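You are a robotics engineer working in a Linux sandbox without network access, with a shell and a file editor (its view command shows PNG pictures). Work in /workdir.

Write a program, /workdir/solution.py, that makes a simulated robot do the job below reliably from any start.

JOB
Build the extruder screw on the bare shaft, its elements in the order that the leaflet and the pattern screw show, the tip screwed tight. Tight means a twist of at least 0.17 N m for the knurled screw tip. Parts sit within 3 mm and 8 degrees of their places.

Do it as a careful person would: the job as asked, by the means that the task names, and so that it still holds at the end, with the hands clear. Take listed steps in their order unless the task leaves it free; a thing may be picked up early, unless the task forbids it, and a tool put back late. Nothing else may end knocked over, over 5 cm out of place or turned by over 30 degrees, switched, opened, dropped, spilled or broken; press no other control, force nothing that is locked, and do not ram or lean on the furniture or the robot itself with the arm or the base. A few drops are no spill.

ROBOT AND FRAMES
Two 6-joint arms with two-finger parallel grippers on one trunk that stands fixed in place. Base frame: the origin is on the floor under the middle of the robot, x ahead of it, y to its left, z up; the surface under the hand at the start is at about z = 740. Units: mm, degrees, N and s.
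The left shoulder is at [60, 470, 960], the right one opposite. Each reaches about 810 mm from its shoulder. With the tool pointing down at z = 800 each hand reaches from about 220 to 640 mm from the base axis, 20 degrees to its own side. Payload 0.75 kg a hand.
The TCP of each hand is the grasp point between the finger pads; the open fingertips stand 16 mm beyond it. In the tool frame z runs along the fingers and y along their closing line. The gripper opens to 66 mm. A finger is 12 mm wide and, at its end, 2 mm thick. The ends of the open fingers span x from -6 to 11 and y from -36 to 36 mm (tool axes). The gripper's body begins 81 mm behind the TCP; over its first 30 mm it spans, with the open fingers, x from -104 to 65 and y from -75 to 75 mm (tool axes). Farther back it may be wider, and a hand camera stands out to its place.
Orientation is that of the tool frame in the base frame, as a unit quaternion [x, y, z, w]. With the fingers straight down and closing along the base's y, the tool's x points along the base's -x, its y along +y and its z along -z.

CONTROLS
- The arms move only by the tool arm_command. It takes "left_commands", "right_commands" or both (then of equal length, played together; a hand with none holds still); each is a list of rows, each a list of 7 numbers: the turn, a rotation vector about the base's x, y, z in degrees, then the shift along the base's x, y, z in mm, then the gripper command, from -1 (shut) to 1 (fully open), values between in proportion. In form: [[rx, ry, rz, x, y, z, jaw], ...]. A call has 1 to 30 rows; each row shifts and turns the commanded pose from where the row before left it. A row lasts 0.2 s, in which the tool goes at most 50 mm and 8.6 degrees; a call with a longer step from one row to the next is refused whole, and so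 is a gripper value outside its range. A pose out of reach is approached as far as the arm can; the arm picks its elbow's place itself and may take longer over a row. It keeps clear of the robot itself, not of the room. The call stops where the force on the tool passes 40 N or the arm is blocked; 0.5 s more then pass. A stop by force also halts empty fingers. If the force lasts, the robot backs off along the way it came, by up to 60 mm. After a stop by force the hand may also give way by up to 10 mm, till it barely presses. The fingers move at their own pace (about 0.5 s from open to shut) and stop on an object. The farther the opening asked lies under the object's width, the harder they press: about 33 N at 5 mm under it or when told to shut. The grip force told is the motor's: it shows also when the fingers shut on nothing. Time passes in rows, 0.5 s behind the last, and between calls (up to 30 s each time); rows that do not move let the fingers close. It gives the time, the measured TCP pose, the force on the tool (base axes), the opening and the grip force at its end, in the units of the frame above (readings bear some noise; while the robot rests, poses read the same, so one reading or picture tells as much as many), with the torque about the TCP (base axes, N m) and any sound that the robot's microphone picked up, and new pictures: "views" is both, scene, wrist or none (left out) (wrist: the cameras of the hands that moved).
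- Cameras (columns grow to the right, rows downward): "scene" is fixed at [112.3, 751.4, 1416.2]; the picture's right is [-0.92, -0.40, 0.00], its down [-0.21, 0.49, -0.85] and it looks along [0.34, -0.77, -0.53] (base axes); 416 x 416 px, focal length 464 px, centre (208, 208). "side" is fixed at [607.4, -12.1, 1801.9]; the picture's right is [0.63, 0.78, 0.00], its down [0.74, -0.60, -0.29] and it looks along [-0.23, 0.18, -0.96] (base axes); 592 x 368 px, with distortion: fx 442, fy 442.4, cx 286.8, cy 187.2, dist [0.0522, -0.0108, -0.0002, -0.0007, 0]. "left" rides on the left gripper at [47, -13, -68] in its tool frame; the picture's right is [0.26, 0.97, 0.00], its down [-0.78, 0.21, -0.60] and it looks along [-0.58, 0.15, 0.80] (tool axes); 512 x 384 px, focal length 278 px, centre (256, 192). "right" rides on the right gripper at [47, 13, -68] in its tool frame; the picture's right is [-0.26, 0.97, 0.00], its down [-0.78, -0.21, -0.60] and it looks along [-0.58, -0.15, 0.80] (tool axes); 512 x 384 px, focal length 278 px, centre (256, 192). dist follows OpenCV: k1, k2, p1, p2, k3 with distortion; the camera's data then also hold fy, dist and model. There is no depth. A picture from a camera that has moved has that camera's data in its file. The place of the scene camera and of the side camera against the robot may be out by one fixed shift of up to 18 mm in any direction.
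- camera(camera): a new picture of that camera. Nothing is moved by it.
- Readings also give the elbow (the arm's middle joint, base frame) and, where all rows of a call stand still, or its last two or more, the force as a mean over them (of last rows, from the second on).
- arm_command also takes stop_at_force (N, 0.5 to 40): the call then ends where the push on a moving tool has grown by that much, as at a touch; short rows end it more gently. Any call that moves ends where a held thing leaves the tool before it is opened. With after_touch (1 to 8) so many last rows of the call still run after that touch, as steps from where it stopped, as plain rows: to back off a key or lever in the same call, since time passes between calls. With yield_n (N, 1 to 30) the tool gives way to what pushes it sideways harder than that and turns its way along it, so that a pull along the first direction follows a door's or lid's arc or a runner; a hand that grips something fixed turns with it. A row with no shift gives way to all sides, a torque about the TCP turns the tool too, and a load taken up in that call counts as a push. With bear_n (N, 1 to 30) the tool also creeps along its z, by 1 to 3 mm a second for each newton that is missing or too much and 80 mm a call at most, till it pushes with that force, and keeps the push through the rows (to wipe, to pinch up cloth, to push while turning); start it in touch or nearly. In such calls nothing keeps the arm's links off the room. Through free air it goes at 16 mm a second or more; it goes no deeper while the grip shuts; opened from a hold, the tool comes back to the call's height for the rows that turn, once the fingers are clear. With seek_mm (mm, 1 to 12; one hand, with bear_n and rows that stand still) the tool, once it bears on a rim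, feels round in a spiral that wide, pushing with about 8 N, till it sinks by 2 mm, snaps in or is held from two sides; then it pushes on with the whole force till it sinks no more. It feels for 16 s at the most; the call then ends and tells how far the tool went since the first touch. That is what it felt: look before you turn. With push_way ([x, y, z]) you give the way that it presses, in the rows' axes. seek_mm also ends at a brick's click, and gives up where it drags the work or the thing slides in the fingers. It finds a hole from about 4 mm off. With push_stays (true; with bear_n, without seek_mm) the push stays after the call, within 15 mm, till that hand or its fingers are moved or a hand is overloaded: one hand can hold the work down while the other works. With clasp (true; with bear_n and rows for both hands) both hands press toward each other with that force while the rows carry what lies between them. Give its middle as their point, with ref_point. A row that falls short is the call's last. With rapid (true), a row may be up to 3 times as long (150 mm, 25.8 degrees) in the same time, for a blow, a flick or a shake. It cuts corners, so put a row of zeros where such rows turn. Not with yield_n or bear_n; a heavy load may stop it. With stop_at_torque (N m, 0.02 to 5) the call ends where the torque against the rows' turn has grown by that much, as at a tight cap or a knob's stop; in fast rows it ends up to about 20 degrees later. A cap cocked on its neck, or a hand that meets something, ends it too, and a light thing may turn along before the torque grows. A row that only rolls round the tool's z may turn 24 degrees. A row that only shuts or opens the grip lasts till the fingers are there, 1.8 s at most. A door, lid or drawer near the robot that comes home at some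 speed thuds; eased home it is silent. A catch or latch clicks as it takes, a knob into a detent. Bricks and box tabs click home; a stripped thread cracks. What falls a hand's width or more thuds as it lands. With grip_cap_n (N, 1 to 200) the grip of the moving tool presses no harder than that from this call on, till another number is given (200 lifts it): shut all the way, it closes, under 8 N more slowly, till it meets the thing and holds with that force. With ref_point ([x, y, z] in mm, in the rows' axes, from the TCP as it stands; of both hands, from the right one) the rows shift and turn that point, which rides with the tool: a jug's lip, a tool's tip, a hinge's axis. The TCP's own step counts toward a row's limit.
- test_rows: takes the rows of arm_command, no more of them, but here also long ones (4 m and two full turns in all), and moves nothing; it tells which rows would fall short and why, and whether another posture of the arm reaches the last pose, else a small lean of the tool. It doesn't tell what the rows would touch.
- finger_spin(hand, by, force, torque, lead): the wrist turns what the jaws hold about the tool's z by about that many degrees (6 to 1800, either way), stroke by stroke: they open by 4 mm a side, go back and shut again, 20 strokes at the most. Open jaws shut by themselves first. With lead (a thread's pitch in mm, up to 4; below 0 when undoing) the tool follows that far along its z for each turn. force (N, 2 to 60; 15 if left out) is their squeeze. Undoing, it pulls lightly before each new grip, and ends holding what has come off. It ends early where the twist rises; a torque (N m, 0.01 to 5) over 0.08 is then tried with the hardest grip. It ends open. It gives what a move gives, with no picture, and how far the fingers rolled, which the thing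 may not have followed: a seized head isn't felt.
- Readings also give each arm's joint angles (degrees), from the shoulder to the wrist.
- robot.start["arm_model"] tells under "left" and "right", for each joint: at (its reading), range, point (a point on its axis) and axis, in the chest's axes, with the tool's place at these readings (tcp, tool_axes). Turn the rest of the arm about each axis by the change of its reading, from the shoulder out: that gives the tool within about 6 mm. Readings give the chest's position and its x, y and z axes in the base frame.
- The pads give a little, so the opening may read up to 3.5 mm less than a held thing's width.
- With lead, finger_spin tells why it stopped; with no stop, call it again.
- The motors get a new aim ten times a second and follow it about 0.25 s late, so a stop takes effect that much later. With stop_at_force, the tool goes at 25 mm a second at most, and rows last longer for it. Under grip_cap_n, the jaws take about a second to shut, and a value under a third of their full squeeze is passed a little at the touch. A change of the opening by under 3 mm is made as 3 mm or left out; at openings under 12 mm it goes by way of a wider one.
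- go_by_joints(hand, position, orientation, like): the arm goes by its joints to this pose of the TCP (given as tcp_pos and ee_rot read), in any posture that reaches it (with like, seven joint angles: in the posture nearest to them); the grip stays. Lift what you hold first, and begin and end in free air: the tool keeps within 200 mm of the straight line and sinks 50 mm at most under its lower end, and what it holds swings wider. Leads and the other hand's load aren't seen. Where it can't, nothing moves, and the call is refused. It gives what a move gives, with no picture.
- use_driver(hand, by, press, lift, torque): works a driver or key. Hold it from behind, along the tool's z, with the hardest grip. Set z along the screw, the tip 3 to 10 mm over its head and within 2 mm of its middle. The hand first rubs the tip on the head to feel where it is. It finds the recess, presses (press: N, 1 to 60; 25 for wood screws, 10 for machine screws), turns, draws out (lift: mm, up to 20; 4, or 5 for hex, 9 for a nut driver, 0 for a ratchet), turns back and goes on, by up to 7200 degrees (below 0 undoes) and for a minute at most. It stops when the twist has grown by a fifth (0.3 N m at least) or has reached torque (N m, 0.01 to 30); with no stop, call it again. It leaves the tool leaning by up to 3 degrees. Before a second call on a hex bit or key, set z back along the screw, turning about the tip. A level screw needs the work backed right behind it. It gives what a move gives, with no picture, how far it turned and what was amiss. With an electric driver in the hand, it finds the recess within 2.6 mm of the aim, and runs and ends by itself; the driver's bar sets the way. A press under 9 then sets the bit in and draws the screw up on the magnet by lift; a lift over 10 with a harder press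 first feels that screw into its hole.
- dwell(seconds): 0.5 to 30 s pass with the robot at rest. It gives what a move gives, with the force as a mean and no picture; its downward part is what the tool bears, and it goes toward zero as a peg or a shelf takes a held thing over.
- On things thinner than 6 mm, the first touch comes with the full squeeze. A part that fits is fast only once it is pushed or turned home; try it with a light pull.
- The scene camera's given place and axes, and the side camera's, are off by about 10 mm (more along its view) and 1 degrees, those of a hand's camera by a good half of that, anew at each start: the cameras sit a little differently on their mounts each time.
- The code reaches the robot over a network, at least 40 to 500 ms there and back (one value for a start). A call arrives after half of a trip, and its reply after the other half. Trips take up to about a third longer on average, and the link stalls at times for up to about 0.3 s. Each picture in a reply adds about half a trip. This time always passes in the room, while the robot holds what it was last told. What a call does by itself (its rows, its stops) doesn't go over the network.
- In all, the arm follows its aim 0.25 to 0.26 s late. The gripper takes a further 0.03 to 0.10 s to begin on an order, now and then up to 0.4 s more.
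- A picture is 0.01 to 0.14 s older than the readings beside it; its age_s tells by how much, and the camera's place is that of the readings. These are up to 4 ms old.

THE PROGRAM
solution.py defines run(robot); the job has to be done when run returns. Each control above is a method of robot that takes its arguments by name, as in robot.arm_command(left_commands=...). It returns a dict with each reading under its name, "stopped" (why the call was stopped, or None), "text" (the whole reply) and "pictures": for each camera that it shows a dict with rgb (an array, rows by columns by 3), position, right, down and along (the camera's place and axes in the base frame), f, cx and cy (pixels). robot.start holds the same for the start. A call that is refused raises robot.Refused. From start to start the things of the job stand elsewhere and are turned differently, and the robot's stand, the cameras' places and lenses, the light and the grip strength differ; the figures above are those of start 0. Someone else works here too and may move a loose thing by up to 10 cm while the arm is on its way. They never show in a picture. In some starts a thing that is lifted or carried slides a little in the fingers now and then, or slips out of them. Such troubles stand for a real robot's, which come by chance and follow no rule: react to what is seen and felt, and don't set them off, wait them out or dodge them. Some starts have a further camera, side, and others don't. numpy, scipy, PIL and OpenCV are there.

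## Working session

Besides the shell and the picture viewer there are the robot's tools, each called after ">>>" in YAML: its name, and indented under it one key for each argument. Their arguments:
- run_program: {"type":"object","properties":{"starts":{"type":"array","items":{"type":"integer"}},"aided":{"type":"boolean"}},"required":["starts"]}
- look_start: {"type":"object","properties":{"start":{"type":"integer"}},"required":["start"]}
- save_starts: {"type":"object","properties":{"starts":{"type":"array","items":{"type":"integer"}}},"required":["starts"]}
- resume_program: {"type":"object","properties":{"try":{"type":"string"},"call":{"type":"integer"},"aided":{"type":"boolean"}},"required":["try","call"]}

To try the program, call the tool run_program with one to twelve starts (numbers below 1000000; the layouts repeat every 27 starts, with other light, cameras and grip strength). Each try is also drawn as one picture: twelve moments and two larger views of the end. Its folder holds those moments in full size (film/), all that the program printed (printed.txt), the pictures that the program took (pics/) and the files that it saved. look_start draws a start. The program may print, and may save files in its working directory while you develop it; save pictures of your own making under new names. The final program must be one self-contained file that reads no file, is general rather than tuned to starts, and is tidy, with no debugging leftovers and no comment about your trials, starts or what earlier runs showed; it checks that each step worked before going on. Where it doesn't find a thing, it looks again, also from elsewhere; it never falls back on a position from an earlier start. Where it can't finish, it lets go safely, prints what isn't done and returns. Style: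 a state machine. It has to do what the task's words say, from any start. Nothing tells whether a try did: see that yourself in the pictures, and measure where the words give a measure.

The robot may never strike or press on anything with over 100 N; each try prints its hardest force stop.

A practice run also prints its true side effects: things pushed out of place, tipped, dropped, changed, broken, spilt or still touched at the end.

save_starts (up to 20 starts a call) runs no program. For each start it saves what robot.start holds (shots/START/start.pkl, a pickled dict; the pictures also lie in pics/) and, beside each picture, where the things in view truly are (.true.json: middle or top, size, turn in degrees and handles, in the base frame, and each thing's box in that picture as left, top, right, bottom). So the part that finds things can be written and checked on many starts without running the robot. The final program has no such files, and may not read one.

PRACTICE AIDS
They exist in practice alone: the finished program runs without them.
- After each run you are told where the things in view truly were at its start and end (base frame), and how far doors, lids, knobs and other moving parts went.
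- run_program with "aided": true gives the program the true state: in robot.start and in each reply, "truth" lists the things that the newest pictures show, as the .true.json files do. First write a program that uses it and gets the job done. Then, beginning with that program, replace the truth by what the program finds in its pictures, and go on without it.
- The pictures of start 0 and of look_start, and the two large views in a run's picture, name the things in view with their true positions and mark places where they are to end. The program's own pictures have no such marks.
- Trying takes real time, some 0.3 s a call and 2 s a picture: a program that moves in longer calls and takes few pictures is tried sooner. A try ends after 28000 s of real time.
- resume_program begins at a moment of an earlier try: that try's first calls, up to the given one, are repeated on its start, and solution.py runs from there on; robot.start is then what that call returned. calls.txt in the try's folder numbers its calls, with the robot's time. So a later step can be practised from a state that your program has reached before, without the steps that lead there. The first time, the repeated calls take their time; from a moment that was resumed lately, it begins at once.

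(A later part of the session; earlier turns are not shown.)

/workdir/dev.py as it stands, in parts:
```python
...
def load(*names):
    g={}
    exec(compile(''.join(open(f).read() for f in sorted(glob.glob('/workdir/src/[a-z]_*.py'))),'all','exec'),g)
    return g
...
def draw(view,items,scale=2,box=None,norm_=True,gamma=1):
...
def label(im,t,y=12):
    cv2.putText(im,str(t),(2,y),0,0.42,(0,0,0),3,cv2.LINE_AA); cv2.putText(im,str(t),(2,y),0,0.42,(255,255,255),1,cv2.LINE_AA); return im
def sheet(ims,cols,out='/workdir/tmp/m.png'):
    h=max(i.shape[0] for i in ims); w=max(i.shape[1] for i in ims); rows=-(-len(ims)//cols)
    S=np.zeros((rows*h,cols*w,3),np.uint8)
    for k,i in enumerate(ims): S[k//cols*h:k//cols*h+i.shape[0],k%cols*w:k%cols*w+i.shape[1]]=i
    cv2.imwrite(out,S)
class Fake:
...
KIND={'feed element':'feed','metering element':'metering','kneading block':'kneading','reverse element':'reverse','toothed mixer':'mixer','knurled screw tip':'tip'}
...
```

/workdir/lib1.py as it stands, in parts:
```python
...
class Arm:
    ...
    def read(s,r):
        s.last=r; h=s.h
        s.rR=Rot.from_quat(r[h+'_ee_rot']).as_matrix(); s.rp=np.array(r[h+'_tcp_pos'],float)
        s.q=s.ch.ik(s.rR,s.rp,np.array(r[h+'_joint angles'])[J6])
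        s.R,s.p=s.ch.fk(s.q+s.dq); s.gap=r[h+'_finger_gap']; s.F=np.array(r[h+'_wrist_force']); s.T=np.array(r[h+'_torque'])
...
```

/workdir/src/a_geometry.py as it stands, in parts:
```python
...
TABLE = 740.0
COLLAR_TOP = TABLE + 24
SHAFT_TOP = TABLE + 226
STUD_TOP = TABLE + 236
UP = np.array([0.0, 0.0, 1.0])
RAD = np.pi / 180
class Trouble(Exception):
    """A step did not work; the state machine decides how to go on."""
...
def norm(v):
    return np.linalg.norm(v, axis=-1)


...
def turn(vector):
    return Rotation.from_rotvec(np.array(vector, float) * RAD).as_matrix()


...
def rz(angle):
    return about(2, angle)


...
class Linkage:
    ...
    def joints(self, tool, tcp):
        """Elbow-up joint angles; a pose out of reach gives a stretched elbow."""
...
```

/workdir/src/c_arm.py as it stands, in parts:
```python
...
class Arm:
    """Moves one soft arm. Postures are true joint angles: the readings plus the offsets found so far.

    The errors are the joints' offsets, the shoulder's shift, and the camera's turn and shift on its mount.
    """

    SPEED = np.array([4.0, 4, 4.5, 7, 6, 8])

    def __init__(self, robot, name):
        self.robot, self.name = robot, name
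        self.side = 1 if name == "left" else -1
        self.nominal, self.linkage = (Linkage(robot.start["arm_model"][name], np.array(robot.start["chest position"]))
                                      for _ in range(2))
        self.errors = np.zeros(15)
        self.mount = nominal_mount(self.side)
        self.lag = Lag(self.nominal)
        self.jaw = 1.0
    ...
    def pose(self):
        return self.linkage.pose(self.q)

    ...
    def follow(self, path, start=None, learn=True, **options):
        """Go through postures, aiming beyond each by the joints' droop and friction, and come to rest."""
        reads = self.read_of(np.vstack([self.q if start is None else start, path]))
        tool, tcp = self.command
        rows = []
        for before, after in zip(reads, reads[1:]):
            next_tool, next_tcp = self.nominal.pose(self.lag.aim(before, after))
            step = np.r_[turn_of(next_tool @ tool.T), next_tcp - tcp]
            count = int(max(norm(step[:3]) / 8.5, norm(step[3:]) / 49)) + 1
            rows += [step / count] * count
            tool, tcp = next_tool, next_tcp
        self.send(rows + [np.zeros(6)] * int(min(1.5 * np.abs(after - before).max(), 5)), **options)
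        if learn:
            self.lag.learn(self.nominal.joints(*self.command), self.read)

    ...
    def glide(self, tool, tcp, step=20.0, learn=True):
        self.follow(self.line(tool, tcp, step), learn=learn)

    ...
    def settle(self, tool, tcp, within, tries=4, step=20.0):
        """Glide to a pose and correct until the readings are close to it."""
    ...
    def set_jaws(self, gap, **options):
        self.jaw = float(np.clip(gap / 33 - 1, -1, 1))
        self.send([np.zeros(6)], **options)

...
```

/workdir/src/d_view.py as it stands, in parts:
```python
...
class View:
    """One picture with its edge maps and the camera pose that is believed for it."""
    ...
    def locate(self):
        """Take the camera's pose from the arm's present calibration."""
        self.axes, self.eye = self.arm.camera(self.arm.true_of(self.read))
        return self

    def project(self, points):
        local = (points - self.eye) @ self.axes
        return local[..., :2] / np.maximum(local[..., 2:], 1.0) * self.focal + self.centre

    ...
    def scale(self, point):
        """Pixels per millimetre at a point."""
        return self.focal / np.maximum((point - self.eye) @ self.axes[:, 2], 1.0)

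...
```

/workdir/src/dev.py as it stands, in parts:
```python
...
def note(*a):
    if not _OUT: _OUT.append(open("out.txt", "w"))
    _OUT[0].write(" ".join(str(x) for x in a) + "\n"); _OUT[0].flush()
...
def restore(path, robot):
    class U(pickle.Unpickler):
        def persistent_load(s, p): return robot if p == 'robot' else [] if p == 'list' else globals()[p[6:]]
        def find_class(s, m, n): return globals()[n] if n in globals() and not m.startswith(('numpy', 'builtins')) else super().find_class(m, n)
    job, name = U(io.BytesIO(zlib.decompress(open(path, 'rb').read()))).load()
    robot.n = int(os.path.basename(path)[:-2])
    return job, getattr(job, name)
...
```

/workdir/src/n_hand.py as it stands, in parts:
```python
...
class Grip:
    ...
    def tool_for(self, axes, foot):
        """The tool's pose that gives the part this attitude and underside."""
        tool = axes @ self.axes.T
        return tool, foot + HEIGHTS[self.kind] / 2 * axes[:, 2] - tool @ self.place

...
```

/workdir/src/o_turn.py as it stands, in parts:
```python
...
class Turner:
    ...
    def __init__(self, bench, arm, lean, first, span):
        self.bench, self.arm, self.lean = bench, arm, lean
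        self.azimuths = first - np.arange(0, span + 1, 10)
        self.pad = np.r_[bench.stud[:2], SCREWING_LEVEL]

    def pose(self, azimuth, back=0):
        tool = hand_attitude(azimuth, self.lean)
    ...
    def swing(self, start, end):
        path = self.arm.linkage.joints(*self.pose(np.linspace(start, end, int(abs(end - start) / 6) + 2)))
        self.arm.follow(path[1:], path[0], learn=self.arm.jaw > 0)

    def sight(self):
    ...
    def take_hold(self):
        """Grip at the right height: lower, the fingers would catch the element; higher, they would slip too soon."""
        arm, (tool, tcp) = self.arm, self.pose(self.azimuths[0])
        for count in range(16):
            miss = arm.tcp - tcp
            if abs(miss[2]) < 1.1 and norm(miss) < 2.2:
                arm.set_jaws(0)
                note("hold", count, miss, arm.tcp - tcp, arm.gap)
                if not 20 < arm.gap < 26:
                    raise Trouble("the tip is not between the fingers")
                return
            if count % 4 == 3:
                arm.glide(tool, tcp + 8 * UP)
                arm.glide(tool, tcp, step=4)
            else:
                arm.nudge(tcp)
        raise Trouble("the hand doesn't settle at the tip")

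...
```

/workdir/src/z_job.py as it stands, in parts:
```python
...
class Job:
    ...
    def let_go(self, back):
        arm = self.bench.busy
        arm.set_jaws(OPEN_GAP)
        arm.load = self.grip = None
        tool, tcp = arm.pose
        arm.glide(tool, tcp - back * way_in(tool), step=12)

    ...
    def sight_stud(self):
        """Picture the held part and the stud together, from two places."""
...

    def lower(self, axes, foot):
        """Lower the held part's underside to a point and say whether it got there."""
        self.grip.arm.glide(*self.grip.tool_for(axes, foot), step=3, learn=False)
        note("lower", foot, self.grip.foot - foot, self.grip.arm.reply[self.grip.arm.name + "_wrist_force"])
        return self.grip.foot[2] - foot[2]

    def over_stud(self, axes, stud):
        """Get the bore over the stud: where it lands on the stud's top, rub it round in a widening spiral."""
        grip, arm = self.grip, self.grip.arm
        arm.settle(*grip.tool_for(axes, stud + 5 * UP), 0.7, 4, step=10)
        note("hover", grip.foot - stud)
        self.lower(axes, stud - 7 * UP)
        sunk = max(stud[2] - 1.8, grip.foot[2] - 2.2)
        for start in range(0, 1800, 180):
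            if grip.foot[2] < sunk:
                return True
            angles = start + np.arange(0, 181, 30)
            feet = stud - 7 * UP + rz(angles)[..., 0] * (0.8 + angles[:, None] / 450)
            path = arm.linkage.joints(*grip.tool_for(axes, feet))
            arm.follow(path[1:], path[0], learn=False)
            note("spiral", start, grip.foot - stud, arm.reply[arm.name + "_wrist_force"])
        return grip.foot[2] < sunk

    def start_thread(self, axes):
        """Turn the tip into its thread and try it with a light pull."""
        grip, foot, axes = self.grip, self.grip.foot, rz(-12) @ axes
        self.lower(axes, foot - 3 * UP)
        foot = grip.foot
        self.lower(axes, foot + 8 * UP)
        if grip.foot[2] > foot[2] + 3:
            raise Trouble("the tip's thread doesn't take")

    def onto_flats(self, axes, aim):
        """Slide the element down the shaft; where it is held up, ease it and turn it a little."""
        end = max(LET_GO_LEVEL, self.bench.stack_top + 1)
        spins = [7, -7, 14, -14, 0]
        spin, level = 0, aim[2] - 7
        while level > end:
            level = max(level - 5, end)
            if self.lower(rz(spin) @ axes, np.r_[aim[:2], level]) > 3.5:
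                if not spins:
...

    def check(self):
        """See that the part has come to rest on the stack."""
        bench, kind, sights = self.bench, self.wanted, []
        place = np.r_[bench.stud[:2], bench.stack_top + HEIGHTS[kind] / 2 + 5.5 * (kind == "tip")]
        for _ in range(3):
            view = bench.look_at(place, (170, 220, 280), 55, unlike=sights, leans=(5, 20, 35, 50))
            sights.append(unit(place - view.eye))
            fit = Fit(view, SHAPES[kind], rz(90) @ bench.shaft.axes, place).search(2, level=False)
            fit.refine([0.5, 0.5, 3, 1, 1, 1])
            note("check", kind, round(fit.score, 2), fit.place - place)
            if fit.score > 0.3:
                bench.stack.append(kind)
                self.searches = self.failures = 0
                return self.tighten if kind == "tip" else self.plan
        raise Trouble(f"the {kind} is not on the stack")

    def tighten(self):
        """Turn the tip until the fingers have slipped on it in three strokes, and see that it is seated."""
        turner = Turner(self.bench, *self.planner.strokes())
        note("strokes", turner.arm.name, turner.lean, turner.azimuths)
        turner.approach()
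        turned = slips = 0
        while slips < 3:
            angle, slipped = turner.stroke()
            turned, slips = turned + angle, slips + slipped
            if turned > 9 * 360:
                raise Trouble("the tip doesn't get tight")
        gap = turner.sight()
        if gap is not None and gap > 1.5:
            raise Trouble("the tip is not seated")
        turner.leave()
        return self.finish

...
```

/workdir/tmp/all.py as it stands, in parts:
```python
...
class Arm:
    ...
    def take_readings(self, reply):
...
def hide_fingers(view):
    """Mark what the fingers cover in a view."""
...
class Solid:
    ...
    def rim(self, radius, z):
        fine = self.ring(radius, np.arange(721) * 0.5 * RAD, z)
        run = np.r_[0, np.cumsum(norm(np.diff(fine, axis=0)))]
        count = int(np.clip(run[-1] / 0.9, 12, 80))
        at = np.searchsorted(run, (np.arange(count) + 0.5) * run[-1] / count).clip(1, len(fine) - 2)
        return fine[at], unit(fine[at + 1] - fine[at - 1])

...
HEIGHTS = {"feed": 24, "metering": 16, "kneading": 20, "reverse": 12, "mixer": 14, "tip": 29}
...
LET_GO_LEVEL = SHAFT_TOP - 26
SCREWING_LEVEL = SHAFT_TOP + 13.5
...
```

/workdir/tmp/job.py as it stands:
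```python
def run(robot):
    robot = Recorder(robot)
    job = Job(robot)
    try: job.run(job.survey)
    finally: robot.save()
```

```bash
cd /workdir
python - <<'EOF'
import re
def sub(f,a,b):
    s=open(f).read(); assert s.count(a)==1,(f,a,s.count(a)); open(f,'w').write(s.replace(a,b))
sub('src/c_arm.py','''            count = int(max(norm(step[:3]) / 8.5, norm(step[3:]) / 49)) + 1
            rows += [step / count] * count
            tool, tcp = next_tool, next_tcp
''','''            count = int(max(norm(step[:3]) / 8.5, norm(step[3:]) / 49)) + 1
            row = np.round(step / count * self.DIVISIONS) / self.DIVISIONS
            rows += [row] * count
            tool, tcp = turn(count * row[:3]) @ tool, tcp + count * row[3:]
''')
sub('src/c_arm.py','''    SPEED = np.array([4.0, 4, 4.5, 7, 6, 8])
''','''    SPEED = np.array([4.0, 4, 4.5, 7, 6, 8])
    DIVISIONS = np.repeat([100, 10], 3)  # The robot rounds its rows to these parts of a degree and of a mm.
''')
sub('src/o_turn.py','''        self.pad = np.r_[bench.stud[:2], SCREWING_LEVEL]
''','''        self.pad = np.r_[bench.stud[:2], SCREWING_LEVEL]
        self.allowance = np.zeros(3)
''')
sub('src/o_turn.py','''        path = self.arm.linkage.joints(*self.pose(np.linspace(start, end, int(abs(end - start) / 6) + 2)))
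        self.arm.follow(path[1:], path[0], learn=self.arm.jaw > 0)
''','''        tools, tcps = self.pose(np.linspace(start, end, int(abs(end - start) / 6) + 2))
        path = self.arm.linkage.joints(tools, tcps + self.allowance)
        self.arm.follow(path[1:], path[0], learn=False)
''')
s=open('src/o_turn.py').read()
a=s.index('        arm, (tool, tcp) = self.arm, self.pose(self.azimuths[0])'); b=s.index('        raise Trouble("the hand doesn\'t settle')
s=s[:a]+'''        arm, first = self.arm, self.azimuths[0]
        for count in range(10):
            miss = arm.tcp - self.pose(first)[1]
            self.allowance -= 0.6 * miss
            if abs(miss[2]) < 1.1 and norm(miss) < 2.5:
                arm.set_jaws(0)
                note("hold", count, miss, self.allowance, arm.gap)
                if not 20 < arm.gap < 26:
                    raise Trouble("the tip is not between the fingers")
                return
            note("miss", miss)
            self.swing(first, first - 30)
            self.swing(first - 30, first)
'''+s[b:]
open('src/o_turn.py','w').write(s)
sub('src/n_hand.py','foot + HEIGHTS[self.kind] / 2 * axes[:, 2] - tool @ self.place','foot + HEIGHTS[self.kind] / 2 * axes[..., 2] - tool @ self.place')
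s=open('src/z_job.py').read()
a=s.index('    def lower(self'); b=s.index('    def check(self')
s=s[:a]+'''    def lower(self, axes, foot):
        """Move the held part's underside to a point, or press toward it."""
        self.grip.arm.glide(*self.grip.tool_for(axes, foot), step=3, learn=False)
        note("lower", foot, self.grip.foot - foot, self.grip.arm.reply[self.grip.arm.name + "_wrist_force"])

    def feel_in(self, axes, rim, depth):
        """Sink the held part so deep past a rim: where it lands on it, rub it round in a widening spiral."""
        grip, arm, aim = self.grip, self.grip.arm, rim - (depth + 5) * UP
        arm.settle(*grip.tool_for(axes, rim + 5 * UP), 0.7, 4, step=10)
        note("hover", grip.foot - rim)
        self.lower(axes, aim)
        sunk = max(rim[2], grip.foot[2] - 0.4) - depth
        for start in range(0, 1800, 180):
            if grip.foot[2] < sunk:
                break
            angles = start + np.arange(0, 181, 30)
            feet = aim + rz(angles)[..., 0] * (0.8 + angles[:, None] / 450)
            spins = rz((grip.kind != "tip") * np.minimum(angles / 90, 9) * np.sin(0.8 * angles * RAD))
            path = arm.linkage.joints(*grip.tool_for(spins @ axes, feet))
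            arm.follow(path[1:], path[0], learn=False)
            note("spiral", start, grip.foot - rim, arm.reply[arm.name + "_wrist_force"])
        return grip.foot[2] < sunk

    def start_thread(self, axes):
        """Turn the tip into its thread and try it with a light pull."""
        grip, foot, axes = self.grip, self.grip.foot, rz(-12) @ axes
        self.lower(axes, foot - 3 * UP)
        foot = grip.foot
        self.lower(axes, foot + 8 * UP)
        if grip.foot[2] > foot[2] + 3:
            raise Trouble("the tip's thread doesn't take")

    def thread(self):
        """Put the held part on the shaft: the tip into its thread, an element on the flats, down which it slides."""
        axes, stud = self.sight_stud()
        if self.grip.kind == "tip":
            self.feel_in(axes, stud, 1.8)
            self.start_thread(axes)
        elif self.feel_in(axes, stud, 4) and self.feel_in(axes, np.r_[stud[:2], FLATS_TOP], 4):
            self.lower(axes, np.r_[stud[:2], max(LET_GO_LEVEL, self.bench.stack_top)])
        else:
            raise Trouble(f"the {self.grip.kind} doesn't go on the shaft")
        self.let_go(max(STUD_TOP + 12 - self.grip.foot[2], 40))
        return self.check

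'''+s[b:]
open('src/z_job.py','w').write(s)
sub('src/a_geometry.py','SHAFT_TOP = TABLE + 226\n','FLATS_TOP = TABLE + 221\nSHAFT_TOP = TABLE + 226\n')
sub('src/z_job.py','slipped on it in three strokes, and','slipped on it in three strokes running, and')
sub('src/z_job.py','turned + angle, slips + slipped','turned + angle, (slips + 1) * slipped')
sub('src/z_job.py','gap > 1.5','gap > 0.9')
EOF
grep -n SHAFT_TOP src/*.py | cut -c1-170; ./build.sh tmp/job.py
```

```text
src/a_geometry.py:20:SHAFT_TOP = TABLE + 226
src/m_plan.py:9:LET_GO_LEVEL = SHAFT_TOP - 26
src/m_plan.py:10:SCREWING_LEVEL = SHAFT_TOP + 13.5
src/o_turn.py:30:        seat = self.pad - (SCREWING_LEVEL - SHAFT_TOP) * UP
src/o_turn.py:39:        self.pad = np.r_[tip.place[:2], top.place[2] + HEIGHTS[kind] / 2 + SCREWING_LEVEL - SHAFT_TOP]
```

>>> run_program:
  starts: [2,4,8,14,15,23]
  aided: true

```text
start 2: the program ran to its end; ended at 1258 s after 634 calls; force stops 0; side effects: none; picture: runs/036_start2/film.png
truly, at the start (base frame, mm): feed element middle [428.0, -79.0, 752.0], turned -94.0 degrees; feed element middle [572.0, 26.0, 752.0], turned 159.0 degrees; metering element middle [521.0, -111.0, 748.0], turned 70.0 degrees; kneading block middle [392.0, -167.0, 750.0], turned 179.0 degrees; kneading block middle [448.0, -157.0, 750.0], turned 46.0 degrees; reverse element middle [507.0, 130.0, 746.0], turned -151.0 degrees; feed element middle [395.0, -224.0, 752.0], turned 23.0 degrees; metering element middle [486.0, 211.0, 748.0], turned 109.0 degrees; toothed mixer middle [483.0, -57.0, 747.0], turned -96.0 degrees; metering element middle [301.0, 107.0, 748.0], turned 168.0 degrees; metering element middle [374.0, 47.0, 748.0], turned -134.0 degrees;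 knurled screw tip middle [610.0, 175.0, 752.0], turned -65.0 degrees
truly, at the end (base frame, mm): feed element middle [490.0, 50.0, 776.0], turned -90.0 degrees; feed element middle [572.0, 26.0, 752.0], turned 159.0 degrees; metering element middle [521.0, -111.0, 748.0], turned 70.0 degrees; kneading block middle [490.0, 50.0, 838.0], turned -89.0 degrees; kneading block middle [490.0, 50.0, 858.0], turned 90.0 degrees; reverse element middle [490.0, 50.0, 874.0], turned -87.0 degrees; feed element middle [490.0, 50.0, 800.0], turned -90.0 degrees; metering element middle [486.0, 211.0, 748.0], turned 109.0 degrees; toothed mixer middle [483.0, -57.0, 747.0], turned -96.0 degrees; metering element middle [490.0, 50.0, 820.0], turned 90.0 degrees; metering element middle [374.0, 47.0, 748.0], turned -134.0 degrees; knurled screw tip middle [610.0, 175.0, 752.0], turned -65.0 degrees
not found: tip
pick: the feed is no longer where it was
plan: no way to bring the feed to the shaft
plan: no way to bring the feed to the shaft
plan: no way to bring the feed to the shaft
plan: no way to bring the feed to the shaft
plan: no way to bring the feed to the shaft
plan: no way to bring the feed to the shaft
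plan: no way to bring the feed to the shaft
plan: no way to bring the feed to the shaft
plan: no way to bring the feed to the shaft
plan: no way to bring the feed to the shaft
plan: no way to bring the feed to the shaft
Not done: fit the feed, fit the metering, fit the mixer, fit the metering, fit the metering, fit the tip, tighten the tip.

start 4: the program ran to its end; ended at 1174 s after 597 calls; force stops 0; side effects: none; picture: runs/036_start4/film.png
truly, at the start (base frame, mm): feed element middle [230.0, 60.0, 752.0], turned -110.0 degrees; feed element middle [332.0, -186.0, 752.0], turned 97.0 degrees; metering element middle [201.0, -53.0, 748.0], turned -52.0 degrees; kneading block middle [308.0, 16.0, 750.0], turned 36.0 degrees; kneading block middle [370.0, 53.0, 750.0], turned -160.0 degrees; reverse element middle [474.0, 68.0, 746.0], turned -152.0 degrees; feed element middle [292.0, -124.0, 752.0], turned 145.0 degrees; metering element middle [258.0, 184.0, 748.0], turned 142.0 degrees; toothed mixer middle [487.0, -100.0, 747.0], turned 153.0 degrees; metering element middle [415.0, 139.0, 748.0], turned -109.0 degrees; metering element middle [330.0, 136.0, 748.0], turned 26.0 degrees; knurled screw tip middle [518.0, -200.0, 752.0], turned -42.0 degrees
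truly, at the end (base frame, mm): feed element middle [390.0, -50.0, 891.0], turned 90.0 degrees; feed element middle [390.0, -50.0, 776.0], turned -90.0 degrees; metering element middle [390.0, -50.0, 820.0], turned -90.0 degrees; kneading block middle [390.0, -50.0, 838.0], turned 90.0 degrees; kneading block middle [390.0, -50.0, 858.0], turned -90.0 degrees; reverse element middle [390.0, -50.0, 873.0], turned -93.0 degrees; feed element middle [390.0, -50.0, 800.0], turned 90.0 degrees; metering element middle [390.0, -50.0, 911.0], turned -90.0 degrees; toothed mixer middle [390.0, -50.0, 926.0], turned 91.0 degrees; metering element middle [390.0, -50.0, 941.0], turned -89.0 degrees; metering element middle [390.0, -50.0, 957.0], turned 91.0 degrees; knurled screw tip middle [518.0, -200.0, 752.0], turned -42.0 degrees
plan: no way to bring the tip to the shaft
plan: no way to bring the tip to the shaft
plan: no way to bring the tip to the shaft
plan: no way to bring the tip to the shaft
plan: no way to bring the tip to the shaft
plan: no way to bring the tip to the shaft
plan: no way to bring the tip to the shaft
plan: no way to bring the tip to the shaft
plan: no way to bring the tip to the shaft
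plan: no way to bring the tip to the shaft
plan: no way to bring the tip to the shaft
plan: no way to bring the tip to the shaft
Not done: fit the tip, tighten the tip.

start 8: the program ran to its end; ended at 807 s after 394 calls; force stops 0; side effects: none; picture: runs/036_start8/film.png
truly, at the start (base frame, mm): feed element middle [500.0, -112.0, 752.0], turned 77.0 degrees; feed element middle [472.0, -287.0, 752.0], turned -137.0 degrees; metering element middle [404.0, -370.0, 748.0], turned -107.0 degrees; kneading block middle [285.0, 136.0, 750.0], turned 138.0 degrees; kneading block middle [264.0, -18.0, 750.0], turned -29.0 degrees; reverse element middle [417.0, -12.0, 746.0], turned 83.0 degrees; feed element middle [317.0, -323.0, 752.0], turned -108.0 degrees; metering element middle [315.0, -154.0, 748.0], turned 147.0 degrees; toothed mixer middle [265.0, -375.0, 747.0], turned -101.0 degrees; metering element middle [518.0, 1.0, 748.0], turned -21.0 degrees; metering element middle [237.0, -159.0, 748.0], turned -143.0 degrees; knurled screw tip middle [327.0, -36.0, 752.0], turned -131.0 degrees
truly, at the end (base frame, mm): feed element middle [489.0, -92.0, 752.0], turned 29.0 degrees; feed element middle [390.0, -100.0, 776.0], turned 90.0 degrees; metering element middle [390.0, -100.0, 820.0], turned 90.0 degrees; kneading block middle [390.0, -100.0, 858.0], turned 90.0 degrees; kneading block middle [390.0, -100.0, 838.0], turned -90.0 degrees; reverse element middle [390.0, -100.0, 874.0], turned 90.0 degrees; feed element middle [390.0, -100.0, 800.0], turned 90.0 degrees; metering element middle [315.0, -154.0, 748.0], turned 147.0 degrees; toothed mixer middle [265.0, -375.0, 747.0], turned -101.0 degrees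; metering element middle [518.0, 1.0, 748.0], turned -21.0 degrees; metering element middle [237.0, -159.0, 748.0], turned -143.0 degrees; knurled screw tip middle [327.0, -36.0, 752.0], turned -131.0 degrees
pick: the feed is no longer where it was
pick: right arm: stopped in row 6 (right hand): the held thing left the tool; the commanded pose is now the measured one
not found: feed
Not done: fit the feed, fit the metering, fit the mixer, fit the metering, fit the metering, fit the tip, tighten the tip.

start 14: the program ran to its end; ended at 1850 s after 963 calls; force stops 0; side effects: none; picture: runs/036_start14/film.png
truly, at the start (base frame, mm): feed element middle [400.0, 85.0, 752.0], turned -130.0 degrees; feed element middle [443.0, -368.0, 752.0], turned -97.0 degrees; metering element middle [280.0, 103.0, 748.0], turned 144.0 degrees; kneading block middle [370.0, -278.0, 750.0], turned 68.0 degrees; kneading block middle [541.0, -40.0, 750.0], turned 108.0 degrees; reverse element middle [363.0, 216.0, 746.0], turned -128.0 degrees; feed element middle [487.0, 35.0, 752.0], turned 66.0 degrees; metering element middle [550.0, 82.0, 748.0], turned -49.0 degrees; toothed mixer middle [376.0, -192.0, 747.0], turned -97.0 degrees; metering element middle [350.0, 145.0, 748.0], turned -75.0 degrees; metering element middle [479.0, -193.0, 748.0], turned 18.0 degrees; knurled screw tip middle [336.0, -117.0, 752.0], turned 0.0 degrees
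truly, at the end (base frame, mm): feed element middle [440.0, -50.0, 800.0], turned -90.0 degrees; feed element middle [440.0, -50.0, 776.0], turned 90.0 degrees; metering element middle [440.0, -50.0, 912.0], turned 90.0 degrees; kneading block middle [440.0, -50.0, 838.0], turned -90.0 degrees; kneading block middle [440.0, -50.0, 858.0], turned 90.0 degrees; reverse element middle [440.0, -50.0, 874.0], turned -90.0 degrees; feed element middle [440.0, -50.0, 892.0], turned 90.0 degrees; metering element middle [440.0, -50.0, 942.0], turned -91.0 degrees; toothed mixer middle [440.0, -50.0, 927.0], turned 90.0 degrees; metering element middle [440.0, -50.0, 958.0], turned 90.0 degrees; metering element middle [440.0, -50.0, 820.0], turned 90.0 degrees; knurled screw tip middle [440.0, -50.0, 980.0], turned 120.0 degrees
pick: the feed is no longer where it was
The screw is built and its tip is tight.

start 15: the program ran to its end; ended at 1016 s after 636 calls; force stops 0; side effects: none; picture: runs/036_start15/film.png
truly, at the start (base frame, mm): feed element middle [386.0, 201.0, 752.0], turned -152.0 degrees; feed element middle [556.0, -287.0, 752.0], turned -106.0 degrees; metering element middle [561.0, 165.0, 748.0], turned 125.0 degrees; kneading block middle [390.0, 119.0, 750.0], turned -153.0 degrees; kneading block middle [351.0, -368.0, 750.0], turned 32.0 degrees; reverse element middle [319.0, 51.0, 746.0], turned -24.0 degrees; feed element middle [320.0, -200.0, 752.0], turned -35.0 degrees; metering element middle [522.0, 10.0, 748.0], turned 85.0 degrees; toothed mixer middle [248.0, 55.0, 747.0], turned 176.0 degrees; metering element middle [321.0, -16.0, 748.0], turned 148.0 degrees; metering element middle [435.0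, -113.0, 748.0], turned 11.0 degrees; knurled screw tip middle [553.0, -102.0, 752.0], turned -109.0 degrees
truly, at the end (base frame, mm): feed element middle [440.0, 0.0, 891.0], turned 89.0 degrees; feed element middle [440.0, 0.0, 800.0], turned -90.0 degrees; metering element middle [440.0, 0.0, 911.0], turned 89.0 degrees; kneading block middle [440.0, 0.0, 838.0], turned 91.0 degrees; kneading block middle [440.0, 0.0, 857.0], turned -91.0 degrees; reverse element middle [440.0, 0.0, 873.0], turned -91.0 degrees; feed element middle [440.0, 0.0, 776.0], turned -90.0 degrees; metering element middle [440.0, 0.0, 957.0], turned 90.0 degrees; toothed mixer middle [440.0, 0.0, 926.0], turned -90.0 degrees; metering element middle [440.0, 0.0, 941.0], turned 91.0 degrees; metering element middle [440.0, 0.0, 820.0], turned 91.0 degrees; knurled screw tip middle [553.0, -102.0, 752.0], turned -109.0 degrees
pick: right arm: stopped in row 7 (right hand): the held thing left the tool; the commanded pose is now the measured one
plan: no way to bring the tip to the shaft
plan: no way to bring the tip to the shaft
plan: no way to bring the tip to the shaft
plan: no way to bring the tip to the shaft
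plan: no way to bring the tip to the shaft
plan: no way to bring the tip to the shaft
plan: no way to bring the tip to the shaft
plan: no way to bring the tip to the shaft
plan: no way to bring the tip to the shaft
plan: no way to bring the tip to the shaft
plan: no way to bring the tip to the shaft
plan: no way to bring the tip to the shaft
Not done: fit the tip, tighten the tip.

start 23: the program ran to its end; ended at 1850 s after 930 calls; force stops 0; side effects: none; picture: runs/036_start23/film.png
truly, at the start (base frame, mm): feed element middle [388.0, 67.0, 752.0], turned 70.0 degrees; feed element middle [527.0, 237.0, 752.0], turned -170.0 degrees; metering element middle [556.0, 184.0, 748.0], turned -138.0 degrees; kneading block middle [625.0, 89.0, 750.0], turned -175.0 degrees; kneading block middle [313.0, 160.0, 750.0], turned 166.0 degrees; reverse element middle [606.0, 205.0, 746.0], turned 80.0 degrees; feed element middle [346.0, -50.0, 752.0], turned 54.0 degrees; metering element middle [314.0, 343.0, 748.0], turned 83.0 degrees; toothed mixer middle [496.0, -33.0, 747.0], turned 13.0 degrees; metering element middle [405.0, 230.0, 748.0], turned 92.0 degrees; metering element middle [395.0, 382.0, 748.0], turned 62.0 degrees; knurled screw tip middle [452.0, 42.0, 752.0], turned -36.0 degrees
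truly, at the end (base frame, mm): feed element middle [440.0, 150.0, 776.0], turned 91.0 degrees; feed element middle [440.0, 150.0, 892.0], turned -89.0 degrees; metering element middle [440.0, 150.0, 958.0], turned -91.0 degrees; kneading block middle [440.0, 150.0, 858.0], turned -89.0 degrees; kneading block middle [440.0, 150.0, 838.0], turned 91.0 degrees; reverse element middle [440.0, 150.0, 874.0], turned 91.0 degrees; feed element middle [440.0, 150.0, 800.0], turned 91.0 degrees; metering element middle [440.0, 150.0, 912.0], turned -90.0 degrees; toothed mixer middle [440.0, 150.0, 927.0], turned 90.0 degrees; metering element middle [440.0, 150.0, 942.0], turned -91.0 degrees; metering element middle [440.0, 150.0, 820.0], turned -89.0 degrees; knurled screw tip middle [440.0, 150.0, 980.0], turned 82.0 degrees
pick: the tip is no longer where it was
The screw is built and its tip is tight.
```

View /workdir/runs/036_start2/film.png

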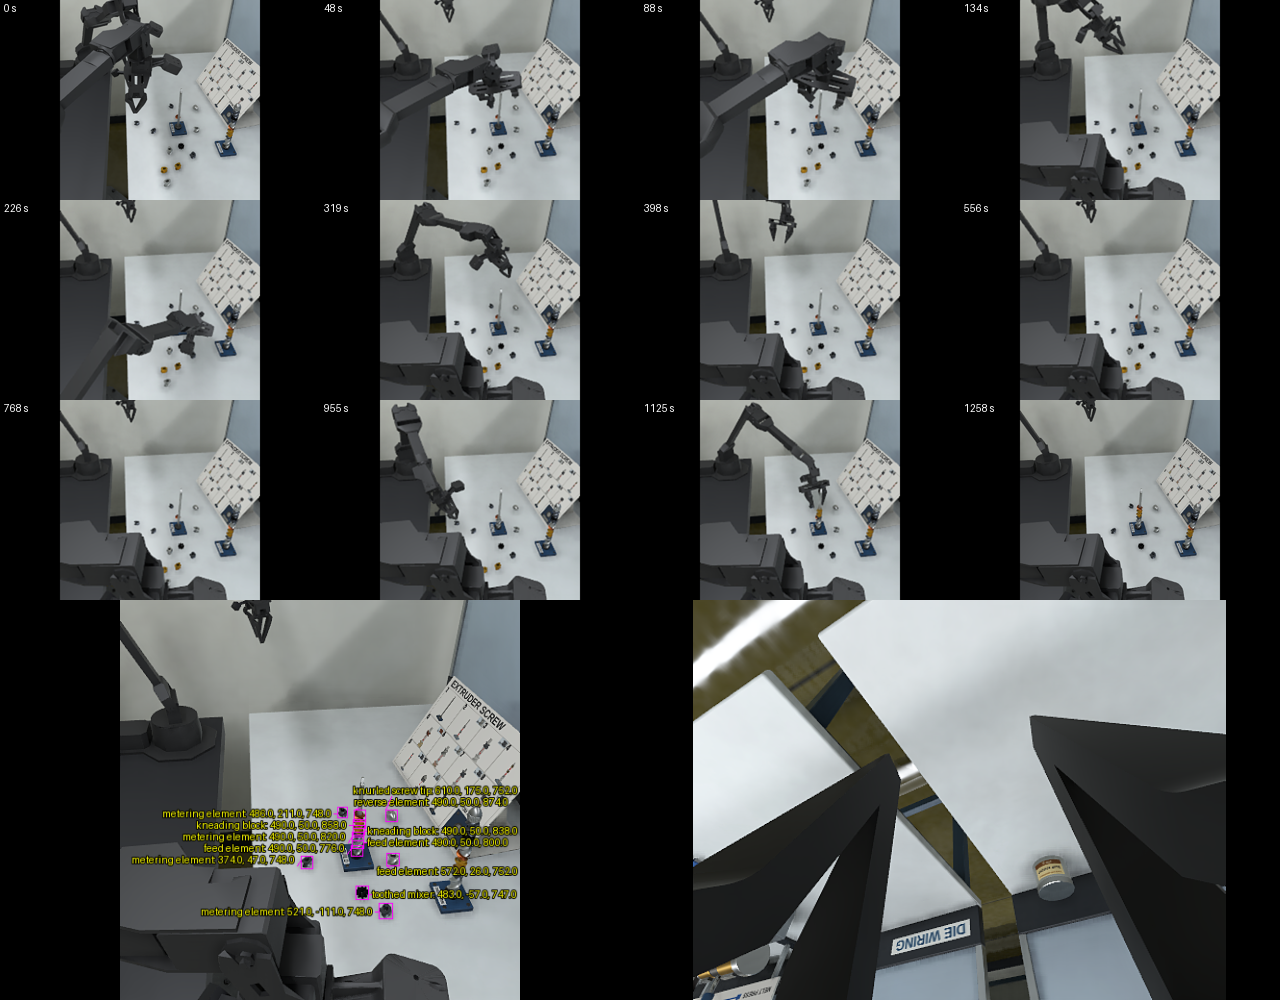

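```bash
cd /workdir
grep -v "^lower\|^sight\|^grip\|^stud\|^hover\|^at grasp\|^shaft\|^check" runs/036_start2/out.txt | cut -c1-170 | head -70
```

```text
STATE survey 0 0
station [485.18  52.8  750.  ] 0.3597030676684899 [668.04 -87.14 750.  ] [701.38 226.42 740.  ] 7.250436964132813
STATE gather 61 20
inspect [500. 134. 750.] ('reverse', False) 0.63 ('metering', False) 0.3 [501.02 134.31 746.77]
inspect [478. 212. 750.] ('metering', False) 0.57 ('feed', False) 0.36 [480.12 215.   749.09]
inspect [602. 194. 750.] ('tip', True) 0.36 ('feed', False) 0.3 [596.73 183.54 751.92]
inspect [602. 194. 750.] ('tip', True) 0.34 ('metering', True) 0.29 [604.79 179.19 751.63]
inspect [602. 194. 750.] ('tip', True) 0.41 ('metering', True) 0.3 [605.13 179.28 753.52]
inspect [606. 170. 750.] ('tip', True) 0.44 ('feed', True) 0.43 [603.81 180.07 753.37]
inspect [606. 170. 750.] ('feed', True) 0.38 ('tip', True) 0.33 [602.74 185.73 751.21]
inspect [572.  28. 750.] ('feed', False) 0.52 ('metering', False) 0.33 [567.46  26.31 753.96]
inspect [478. -54. 750.] ('mixer', False) 0.47 ('metering', True) 0.32 [478.55 -55.98 747.5 ]
bore [0.56 0.95 0.61 0.4 ]
inspect [ 516. -110.  750.] ('metering', False) 0.55 ('feed', False) 0.34 [ 516.45 -110.    748.09]
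inspect [ 446. -156.  750.] ('kneading', False) 0.49 ('metering', False) 0.29 [ 444.17 -156.36  749.99]
inspect [ 388. -164.  750.] ('kneading', False) 0.54 ('metering', False) 0.38 [ 387.72 -166.    750.04]
inspect [ 386. -228.  750.] ('feed', False) 0.68 ('metering', False) 0.41 [ 390.63 -222.71  752.39]
inspect [422. -82. 750.] ('feed', False) 0.6 ('metering', False) 0.35 [423.12 -78.   751.89]
inspect [372.  50. 750.] ('metering', False) 0.65 ('feed', False) 0.39 [368.99  46.82 747.83]
inspect [298. 108. 750.] ('metering', False) 0.62 ('feed', False) 0.34 [294.82 106.83 747.66]
STATE search 115 42
STATE gather 170 46
STATE search 170 46
STATE gather 223 51
inspect [238. 228. 750.] ('feed', True) 0.24 ('metering', True) 0.21 [241.49 227.57 752.93]
inspect [238. 454. 750.] ('kneading', True) 0.17 ('tip', False) 0.15 [238.64 476.07 752.55]
STATE search 229 54
STATE gather 280 58
inspect [ 178. -146.  750.] ('feed', True) 0.47 ('metering', True) 0.43 [ 175.05 -143.54  752.31]
inspect [ 178. -146.  750.] ('feed', True) 0.29 ('metering', True) 0.27 [ 154.95 -146.16  752.57]
inspect [ 178. -146.  750.] ('feed', True) 0.23 ('metering', True) 0.22 [ 164.36 -142.1   752.11]
STATE search 290 64
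STATE gather 345 68
STATE search 345 68
STATE plan 345 68
move left feed [422.29 -77.73 752.  ] 35 230 3.2 None
STATE pick 345 68
STATE thread 361 68
STATE check 378 69
STATE plan 381 69
move right feed [ 391.53 -221.75  752.  ] 45 120 4.1 None
STATE pick 381 69
STATE thread 397 70
STATE check 419 71
STATE plan 422 71
move left metering [295.82 107.41 748.  ] 25 220 2.3 None
STATE pick 422 71
STATE thread 440 71
STATE check 459 72
STATE plan 462 72
move right kneading [ 388.29 -165.36  750.  ] 45 330 3.7 None
STATE pick 462 73
STATE thread 476 73
STATE check 497 74
STATE plan 500 74
move right kneading [ 444.79 -155.84  750.  ] 45 310 3.2 None
STATE pick 500 74
STATE thread 517 75
spiral 0 [-0.18 -0.54 -5.8 ] [16.4, 22.2, -0.5]
STATE check 538 76
STATE plan 541 76
move left reverse [501.54 133.48 746.  ] -25 80 2.4 None
STATE pick 541 76
STATE thread 557 76
STATE check 578 77
STATE plan 581 77
move left feed [603.41 185.86 752.3 ] -35 180 10.6 [280.   0. 750.]
STATE pick 581 79
TROUBLE the feed is no longer where it was
STATE recover 586 79
```

```bash
cd /workdir && cat >> dev.py <<'EOF'
def pics(run,a,b,state=None):
    """views of the camera calls a..b of a run, located with the errors of the next checkpoint"""
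    import os
    st,log=pickle.load(open(f'/workdir/runs/{run}/log.pkl','rb')); ns=sorted(int(f[:-2]) for f in os.listdir(f'/workdir/runs/{run}/states')); n0=ns[0]
    n=state or min([x for x in ns if x>=b] or ns[-1:]); job,s=restore(f'/workdir/runs/{run}/states/{n}.z',Fake(st)); arms={x.name:x for x in job.bench.arms}; V=[]
    for i in range(max(a-3,n0),min(b,len(log)+n0)):
        nm,k,r=log[i-n0]
        if 'left_tcp_pos' in r:
            for x in arms.values(): x.take_readings(r)
        if nm=='camera' and i+1>=a:
            v=View(r['pictures'][k['camera']],arms[k['camera']]).locate(); hide_fingers(v); v.n=i+1; v.truth=[t for t in r.get('truth') or [] if t['name'] in KIND]; V.append(v)
    return job,V
EOF
cat > tmp/k.py <<'EOF'
from dev import *
job,V=pics('036_start2',62,90)
p=np.array([604.5,179,752]); ims=[]
for v in V[2:7]:
    ims.append(label(draw(v,[],0.62),f'{v.n} {norm(v.eye-p):.0f}'))
for v in V[2:7]:
    c=v.project(p); r=36*v.scale(p); ims.append(draw(v,[],238/(2*r),(c[0]-r,c[1]-r,c[0]+r,c[1]+r)))
sheet(ims,5)
EOF
./py tmp/k.py; cat src/i_parts.py src/d_view.py
```

```text
# ---------------------------------------------------------------- finding the loose parts

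CELL = 2.0
BENCH_GRID = np.stack(np.meshgrid(np.arange(150, 850, CELL), np.arange(-800, 800, CELL), [TABLE + 10], indexing="ij"), -1)[:, :, 0]


def disc_mean(image, outer, inner=0.0):
    reach = int(outer / CELL)
    radius = np.hypot(*np.mgrid[-reach:reach + 1, -reach:reach + 1]) * CELL
    kernel = ((radius <= outer) & (radius >= inner)).astype(np.float32)
    return cv2.filter2D(image.astype(np.float32), -1, kernel / kernel.sum(), borderType=cv2.BORDER_CONSTANT)


def well_seen(view, points, mask):
    """Which points a view shows from near enough and steeply enough."""
    away = points - view.eye
    return (view.sample(mask, view.project(points)) > 0.99) & (norm(away) < 640) & (-away[..., 2] > 0.5 * norm(away))


def bench_maps(view, mask):
    """Maps of the bench from one view: where it is seen, where it is plain, and where a small thing stands."""
    pixels = view.project(BENCH_GRID)
    valid = well_seen(view, BENCH_GRID, mask)
    products = np.stack([(a * b).mean(-1) for a, b in ((view.slope_x, view.slope_x), (view.slope_y, view.slope_y),
                                                       (view.slope_x, view.slope_y))], -1)
    power = products[..., :1] + products[..., 1:2]
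    products /= power + 16 * max(np.median(power[view.open > 0]), 1.6e-5)
    products = view.sample(cv2.GaussianBlur(products, (0, 0), 1.5), pixels) * valid[..., None]
    tint = view.sample(view.shade, pixels) - np.log(bench_white(view) + 18)
    plain = valid & (products[..., :2].sum(-1) < 0.35) & (tint.mean(-1) > -0.55) & (np.ptp(tint, axis=-1) < 0.12)

    def crossed(mean):
        return mean[..., 0] + mean[..., 1] - np.hypot(mean[..., 0] - mean[..., 1], 2 * mean[..., 2])

    around = np.maximum(disc_mean(valid, 34, 24), 0.01)
    spot = crossed(disc_mean(products, 16)) - crossed(disc_mean(products, 34, 24)) / around
    calm = np.clip(disc_mean(plain, 34, 24) / around / 0.3, 0, 1)
    return (disc_mean(valid, 16) > 0.85) & (around > 0.35), plain, spot * calm


def find_spots(maps):
    """Places where the views agree on a small thing, the clearest first."""
    seen = sum(valid.astype(np.float32) for valid, _ in maps)
    spot = cv2.GaussianBlur(sum(valid * spot for valid, spot in maps) / np.maximum(seen, 1), (0, 0), 1.5)
    peaks = (spot == cv2.dilate(spot, np.ones((15, 15), np.uint8))) & (spot > 0.14)
    return sorted(zip(BENCH_GRID[peaks], spot[peaks]), key=lambda found: -found[1])


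def lies(axes):
    return abs(axes[2, 2]) < 0.5


def yaw_of(axes):
    """Which way a standing part's bore is long, or which way a lying part's axis points."""
    return heading(axes[:, 2 if lies(axes) else 0])


def resting_place(kind, axes, place):
    return np.r_[place[:2], TABLE + (12.3 if lies(axes) else HEIGHTS[kind] / 2)]


def resting_axes(kind, lying):
    period = {"tip": 1, "mixer": 45}.get(kind, 180)
    if not lying:
        return [rz(yaw) for yaw in range(0, period, 9)]
    return [rz(yaw) @ ry(90) @ rz(roll) for yaw in range(0, 360 if kind == "tip" else 180, 12)
            for roll in range(0, period, period // 6 + 8)]


def fit_part(view, kind, attitudes, place, reach):
    """The best fit of a part that rests on the bench near a place, in about one of these attitudes."""
    fits = sorted((Fit(view, SHAPES[kind], axes, resting_place(kind, axes, place)).search(reach)
                   for axes in attitudes), key=lambda fit: -fit.score)
    return max((fit.refine([8 if lies(fit.axes) else 0.5, 0.5, 5, 2, 2, 1.5], frame=rz(yaw_of(fit.axes)))
                for fit in fits[:4]), key=lambda fit: fit.score * (fit.seen > 0.6))


def kinds_of_colour(colour):
    """Brass and copper stand out from the grey kinds; the colour is relative to the bench's."""
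    red, green, blue = np.asarray(colour) + 0.01
    if red < 1.6 * blue:
        return "feed", "metering", "mixer", "tip"
    return ("reverse",) if red > 1.62 * green else ("kneading",)


def likeness(fit, kind):
    """How well a fitted shape's edges and the colour inside them go with a kind."""
    view = fit.view
    inside = np.vstack([skin.reshape(-1, 3) for skin, _ in fit.shape.skins])[::7] * 0.7 @ fit.axes.T + fit.place
    colour = np.median(view.sample(view.rgb, view.project(inside)), axis=0) / bench_white(view)
    return fit.score * (fit.seen > 0.6) - 0.15 * (kind not in kinds_of_colour(colour))


def identify(view, place):
    """Likeness and fit of each kind and posture near a place; elements are tried on their sides last."""
    found = {}
    for cases in ([(kind, False) for kind in SHAPES] + [("tip", True)], [(kind, True) for kind in set(ORDER)]):
        for kind, lying in cases:
            fit = fit_part(view, kind, resting_axes(kind, lying), place, 22)
            found[kind, lying] = likeness(fit, kind), fit
        if max(value for value, _ in found.values()) > 0.55:
            break
    return found


def bore_scores(view, axes, place):
    """The mixer's teeth repeat every 45 degrees: how well its bore's edges go with each of the four turns."""
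    scores = []
    for yaw in (0, 45, 90, 135):
        points, pixels, normals = Fit(view, SHAPES["mixer"], axes @ rz(yaw), place).outline()
        near = norm(((points - place) @ axes)[:, :2]) < 7.2
        offset, weight = view.match(pixels[near], normals[near], 1.5)
        scores.append((weight * np.exp(-offset ** 2)).sum() / max(near.sum(), 1))
    return np.array(scores)


# ---------------------------------------------------------------- pictures

class View:
    """One picture with its edge maps and the camera pose that is believed for it."""

    WAYS = 12

    def __init__(self, picture, arm=None):
        self.arm = arm
        self.read, self.gap = (arm.read.copy(), arm.gap) if arm else (None, None)
        self.picture, self.rgb = picture, picture["rgb"]
        self.height, self.width = self.rgb.shape[:2]
        self.focal = picture["f"]
        self.centre = np.array([picture["cx"], picture["cy"]]) - 0.5
        self.axes, self.eye = np.eye(3), np.zeros(3)
        self.shade = cv2.GaussianBlur(np.log(self.rgb.astype(np.float32) + 18), (0, 0), 0.7)
        self.slope_x = cv2.Scharr(self.shade, -1, 1, 0) / 32
        self.slope_y = cv2.Scharr(self.shade, -1, 0, 1) / 32
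        self.open = np.zeros((self.height, self.width), np.float32)
        self.open[2:-2, 2:-2] = 1
        self.maps = None

    def locate(self):
        """Take the camera's pose from the arm's present calibration."""
        self.axes, self.eye = self.arm.camera(self.arm.true_of(self.read))
        return self

    def project(self, points):
        local = (points - self.eye) @ self.axes
        return local[..., :2] / np.maximum(local[..., 2:], 1.0) * self.focal + self.centre

    def ray(self, pixels):
        flat = (np.asarray(pixels, float) - self.centre) / self.focal
        return np.concatenate([flat, np.ones_like(flat[..., :1])], -1) @ self.axes.T

    def on_level(self, pixels, z):
        ray = self.ray(pixels)
        return self.eye + ray * (z - self.eye[2]) / np.minimum(ray[..., 2:], -1e-3)

    def scale(self, point):
        """Pixels per millimetre at a point."""
        return self.focal / np.maximum((point - self.eye) @ self.axes[:, 2], 1.0)

    @staticmethod
    def sample(image, pixels):
        if not pixels.size:
            return np.zeros(pixels.shape[:-1] + image.shape[2:])
        grid = np.clip(pixels, -9, 9999).astype(np.float32).reshape(-1, 1, 2)
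        parts = [cv2.remap(image, grid[i:i + 30000], None, cv2.INTER_LINEAR) for i in range(0, len(grid), 30000)]
        return np.concatenate(parts).reshape(pixels.shape[:-1] + image.shape[2:])

    def shows(self, points):
        return self.sample(self.open, self.project(points)) > 0.99

    def edge_maps(self):
        """For each direction, how much more of an edge each pixel is than its surroundings."""
        if self.maps is None:
            total = (self.slope_x ** 2 + self.slope_y ** 2).mean(-1) + 1e-9
            self.maps = []
            for angle in np.arange(self.WAYS, dtype=np.float32) * np.float32(np.pi / self.WAYS):
                power = ((self.slope_x * np.cos(angle) + self.slope_y * np.sin(angle)) ** 2).mean(-1)
                edge = np.sqrt(power) / (np.sqrt(power) + 0.025) * (power / total) ** 2
                self.maps.append((edge - cv2.blur(edge, (9, 9))) * self.open)
        return self.maps

    def search(self, pixels, normals, reach):
        """The best shift of an outline within a reach in pixels, and its score."""
        maps = self.edge_maps()
        ways = np.rint(heading(normals) / 180 * self.WAYS).astype(int) % self.WAYS
        score = np.zeros((2 * reach + 1, 2 * reach + 1), np.float32)
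        for (u, v), way in zip((np.rint(pixels).astype(int) - reach).tolist(), ways.tolist()):
            u0, v0 = max(u, 0), max(v, 0)
            u1, v1 = min(u + 2 * reach + 1, self.width), min(v + 2 * reach + 1, self.height)
            if u1 > u0 and v1 > v0:
                score[v0 - v:v1 - v, u0 - u:u1 - u] += maps[way][v0:v1, u0:u1]
        v, u = np.unravel_index(score.argmax(), score.shape)
        return np.array([u, v], float) - reach, score[v, u] / max(len(pixels), 1)

    def match(self, pixels, normals, reach):
        """For each outline point: the offset to the best edge along its normal, and that edge's weight."""
        steps = np.arange(-reach - 0.5, reach + 0.51, 0.5)
        grid = pixels[:, None] + normals[:, None] * steps[:, None]
        slope_x, slope_y = self.sample(self.slope_x, grid), self.sample(self.slope_y, grid)
        nx, ny = normals[:, None, :1], normals[:, None, 1:]
        across = np.sqrt(((slope_x * nx + slope_y * ny) ** 2).mean(-1))
        along = ((slope_x * ny - slope_y * nx) ** 2).mean(-1)[:, 1:-1]
        mid = across[:, 1:-1]
        peak = (mid >= across[:, :-2]) & (mid > across[:, 2:]) & (self.sample(self.open, grid)[:, 1:-1] > 0.99)
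        weight = mid / (mid + 0.025) * (mid ** 2 / (mid ** 2 + along + 1e-9)) ** 3 * peak
        best = (weight * np.exp(-(steps[1:-1] / reach) ** 2)).argmax(1)
        row = np.arange(len(best))
        low, top, high = across[row, best], across[row, best + 1], across[row, best + 2]
        offset = steps[best + 1] + 0.25 * np.clip((low - high) / np.minimum(low - 2 * top + high, -1e-9), -2, 2)
        return offset, weight[row, best]

    def motion(self, points, normals, pivot):
        """Pixels that outline points move along their normals per degree about a pivot and per millimetre."""
        local = (points - self.eye) @ self.axes
        depth = np.maximum(local[:, 2:], 1.0)
        shift = np.c_[normals, -(normals * local[:, :2]).sum(1, keepdims=True) / depth] * self.focal / depth @ self.axes.T
        return np.c_[np.cross(points - pivot, shift) * RAD, shift]

    def line_outline(self, starts, ends, spacing):
        """Points along straight edges, and their normals in the picture."""
        points, normals = [], []
        for start, end in zip(starts, ends):
            count = int(norm(end - start) / spacing) + 2
            points.append(start + (end - start) * np.linspace(0.1, 0.9, count)[:, None])
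            normals.append(np.tile(unit((np.cross(end - start, start - self.eye) @ self.axes)[:2]), (count, 1)))
        return np.vstack(points), np.vstack(normals)
```

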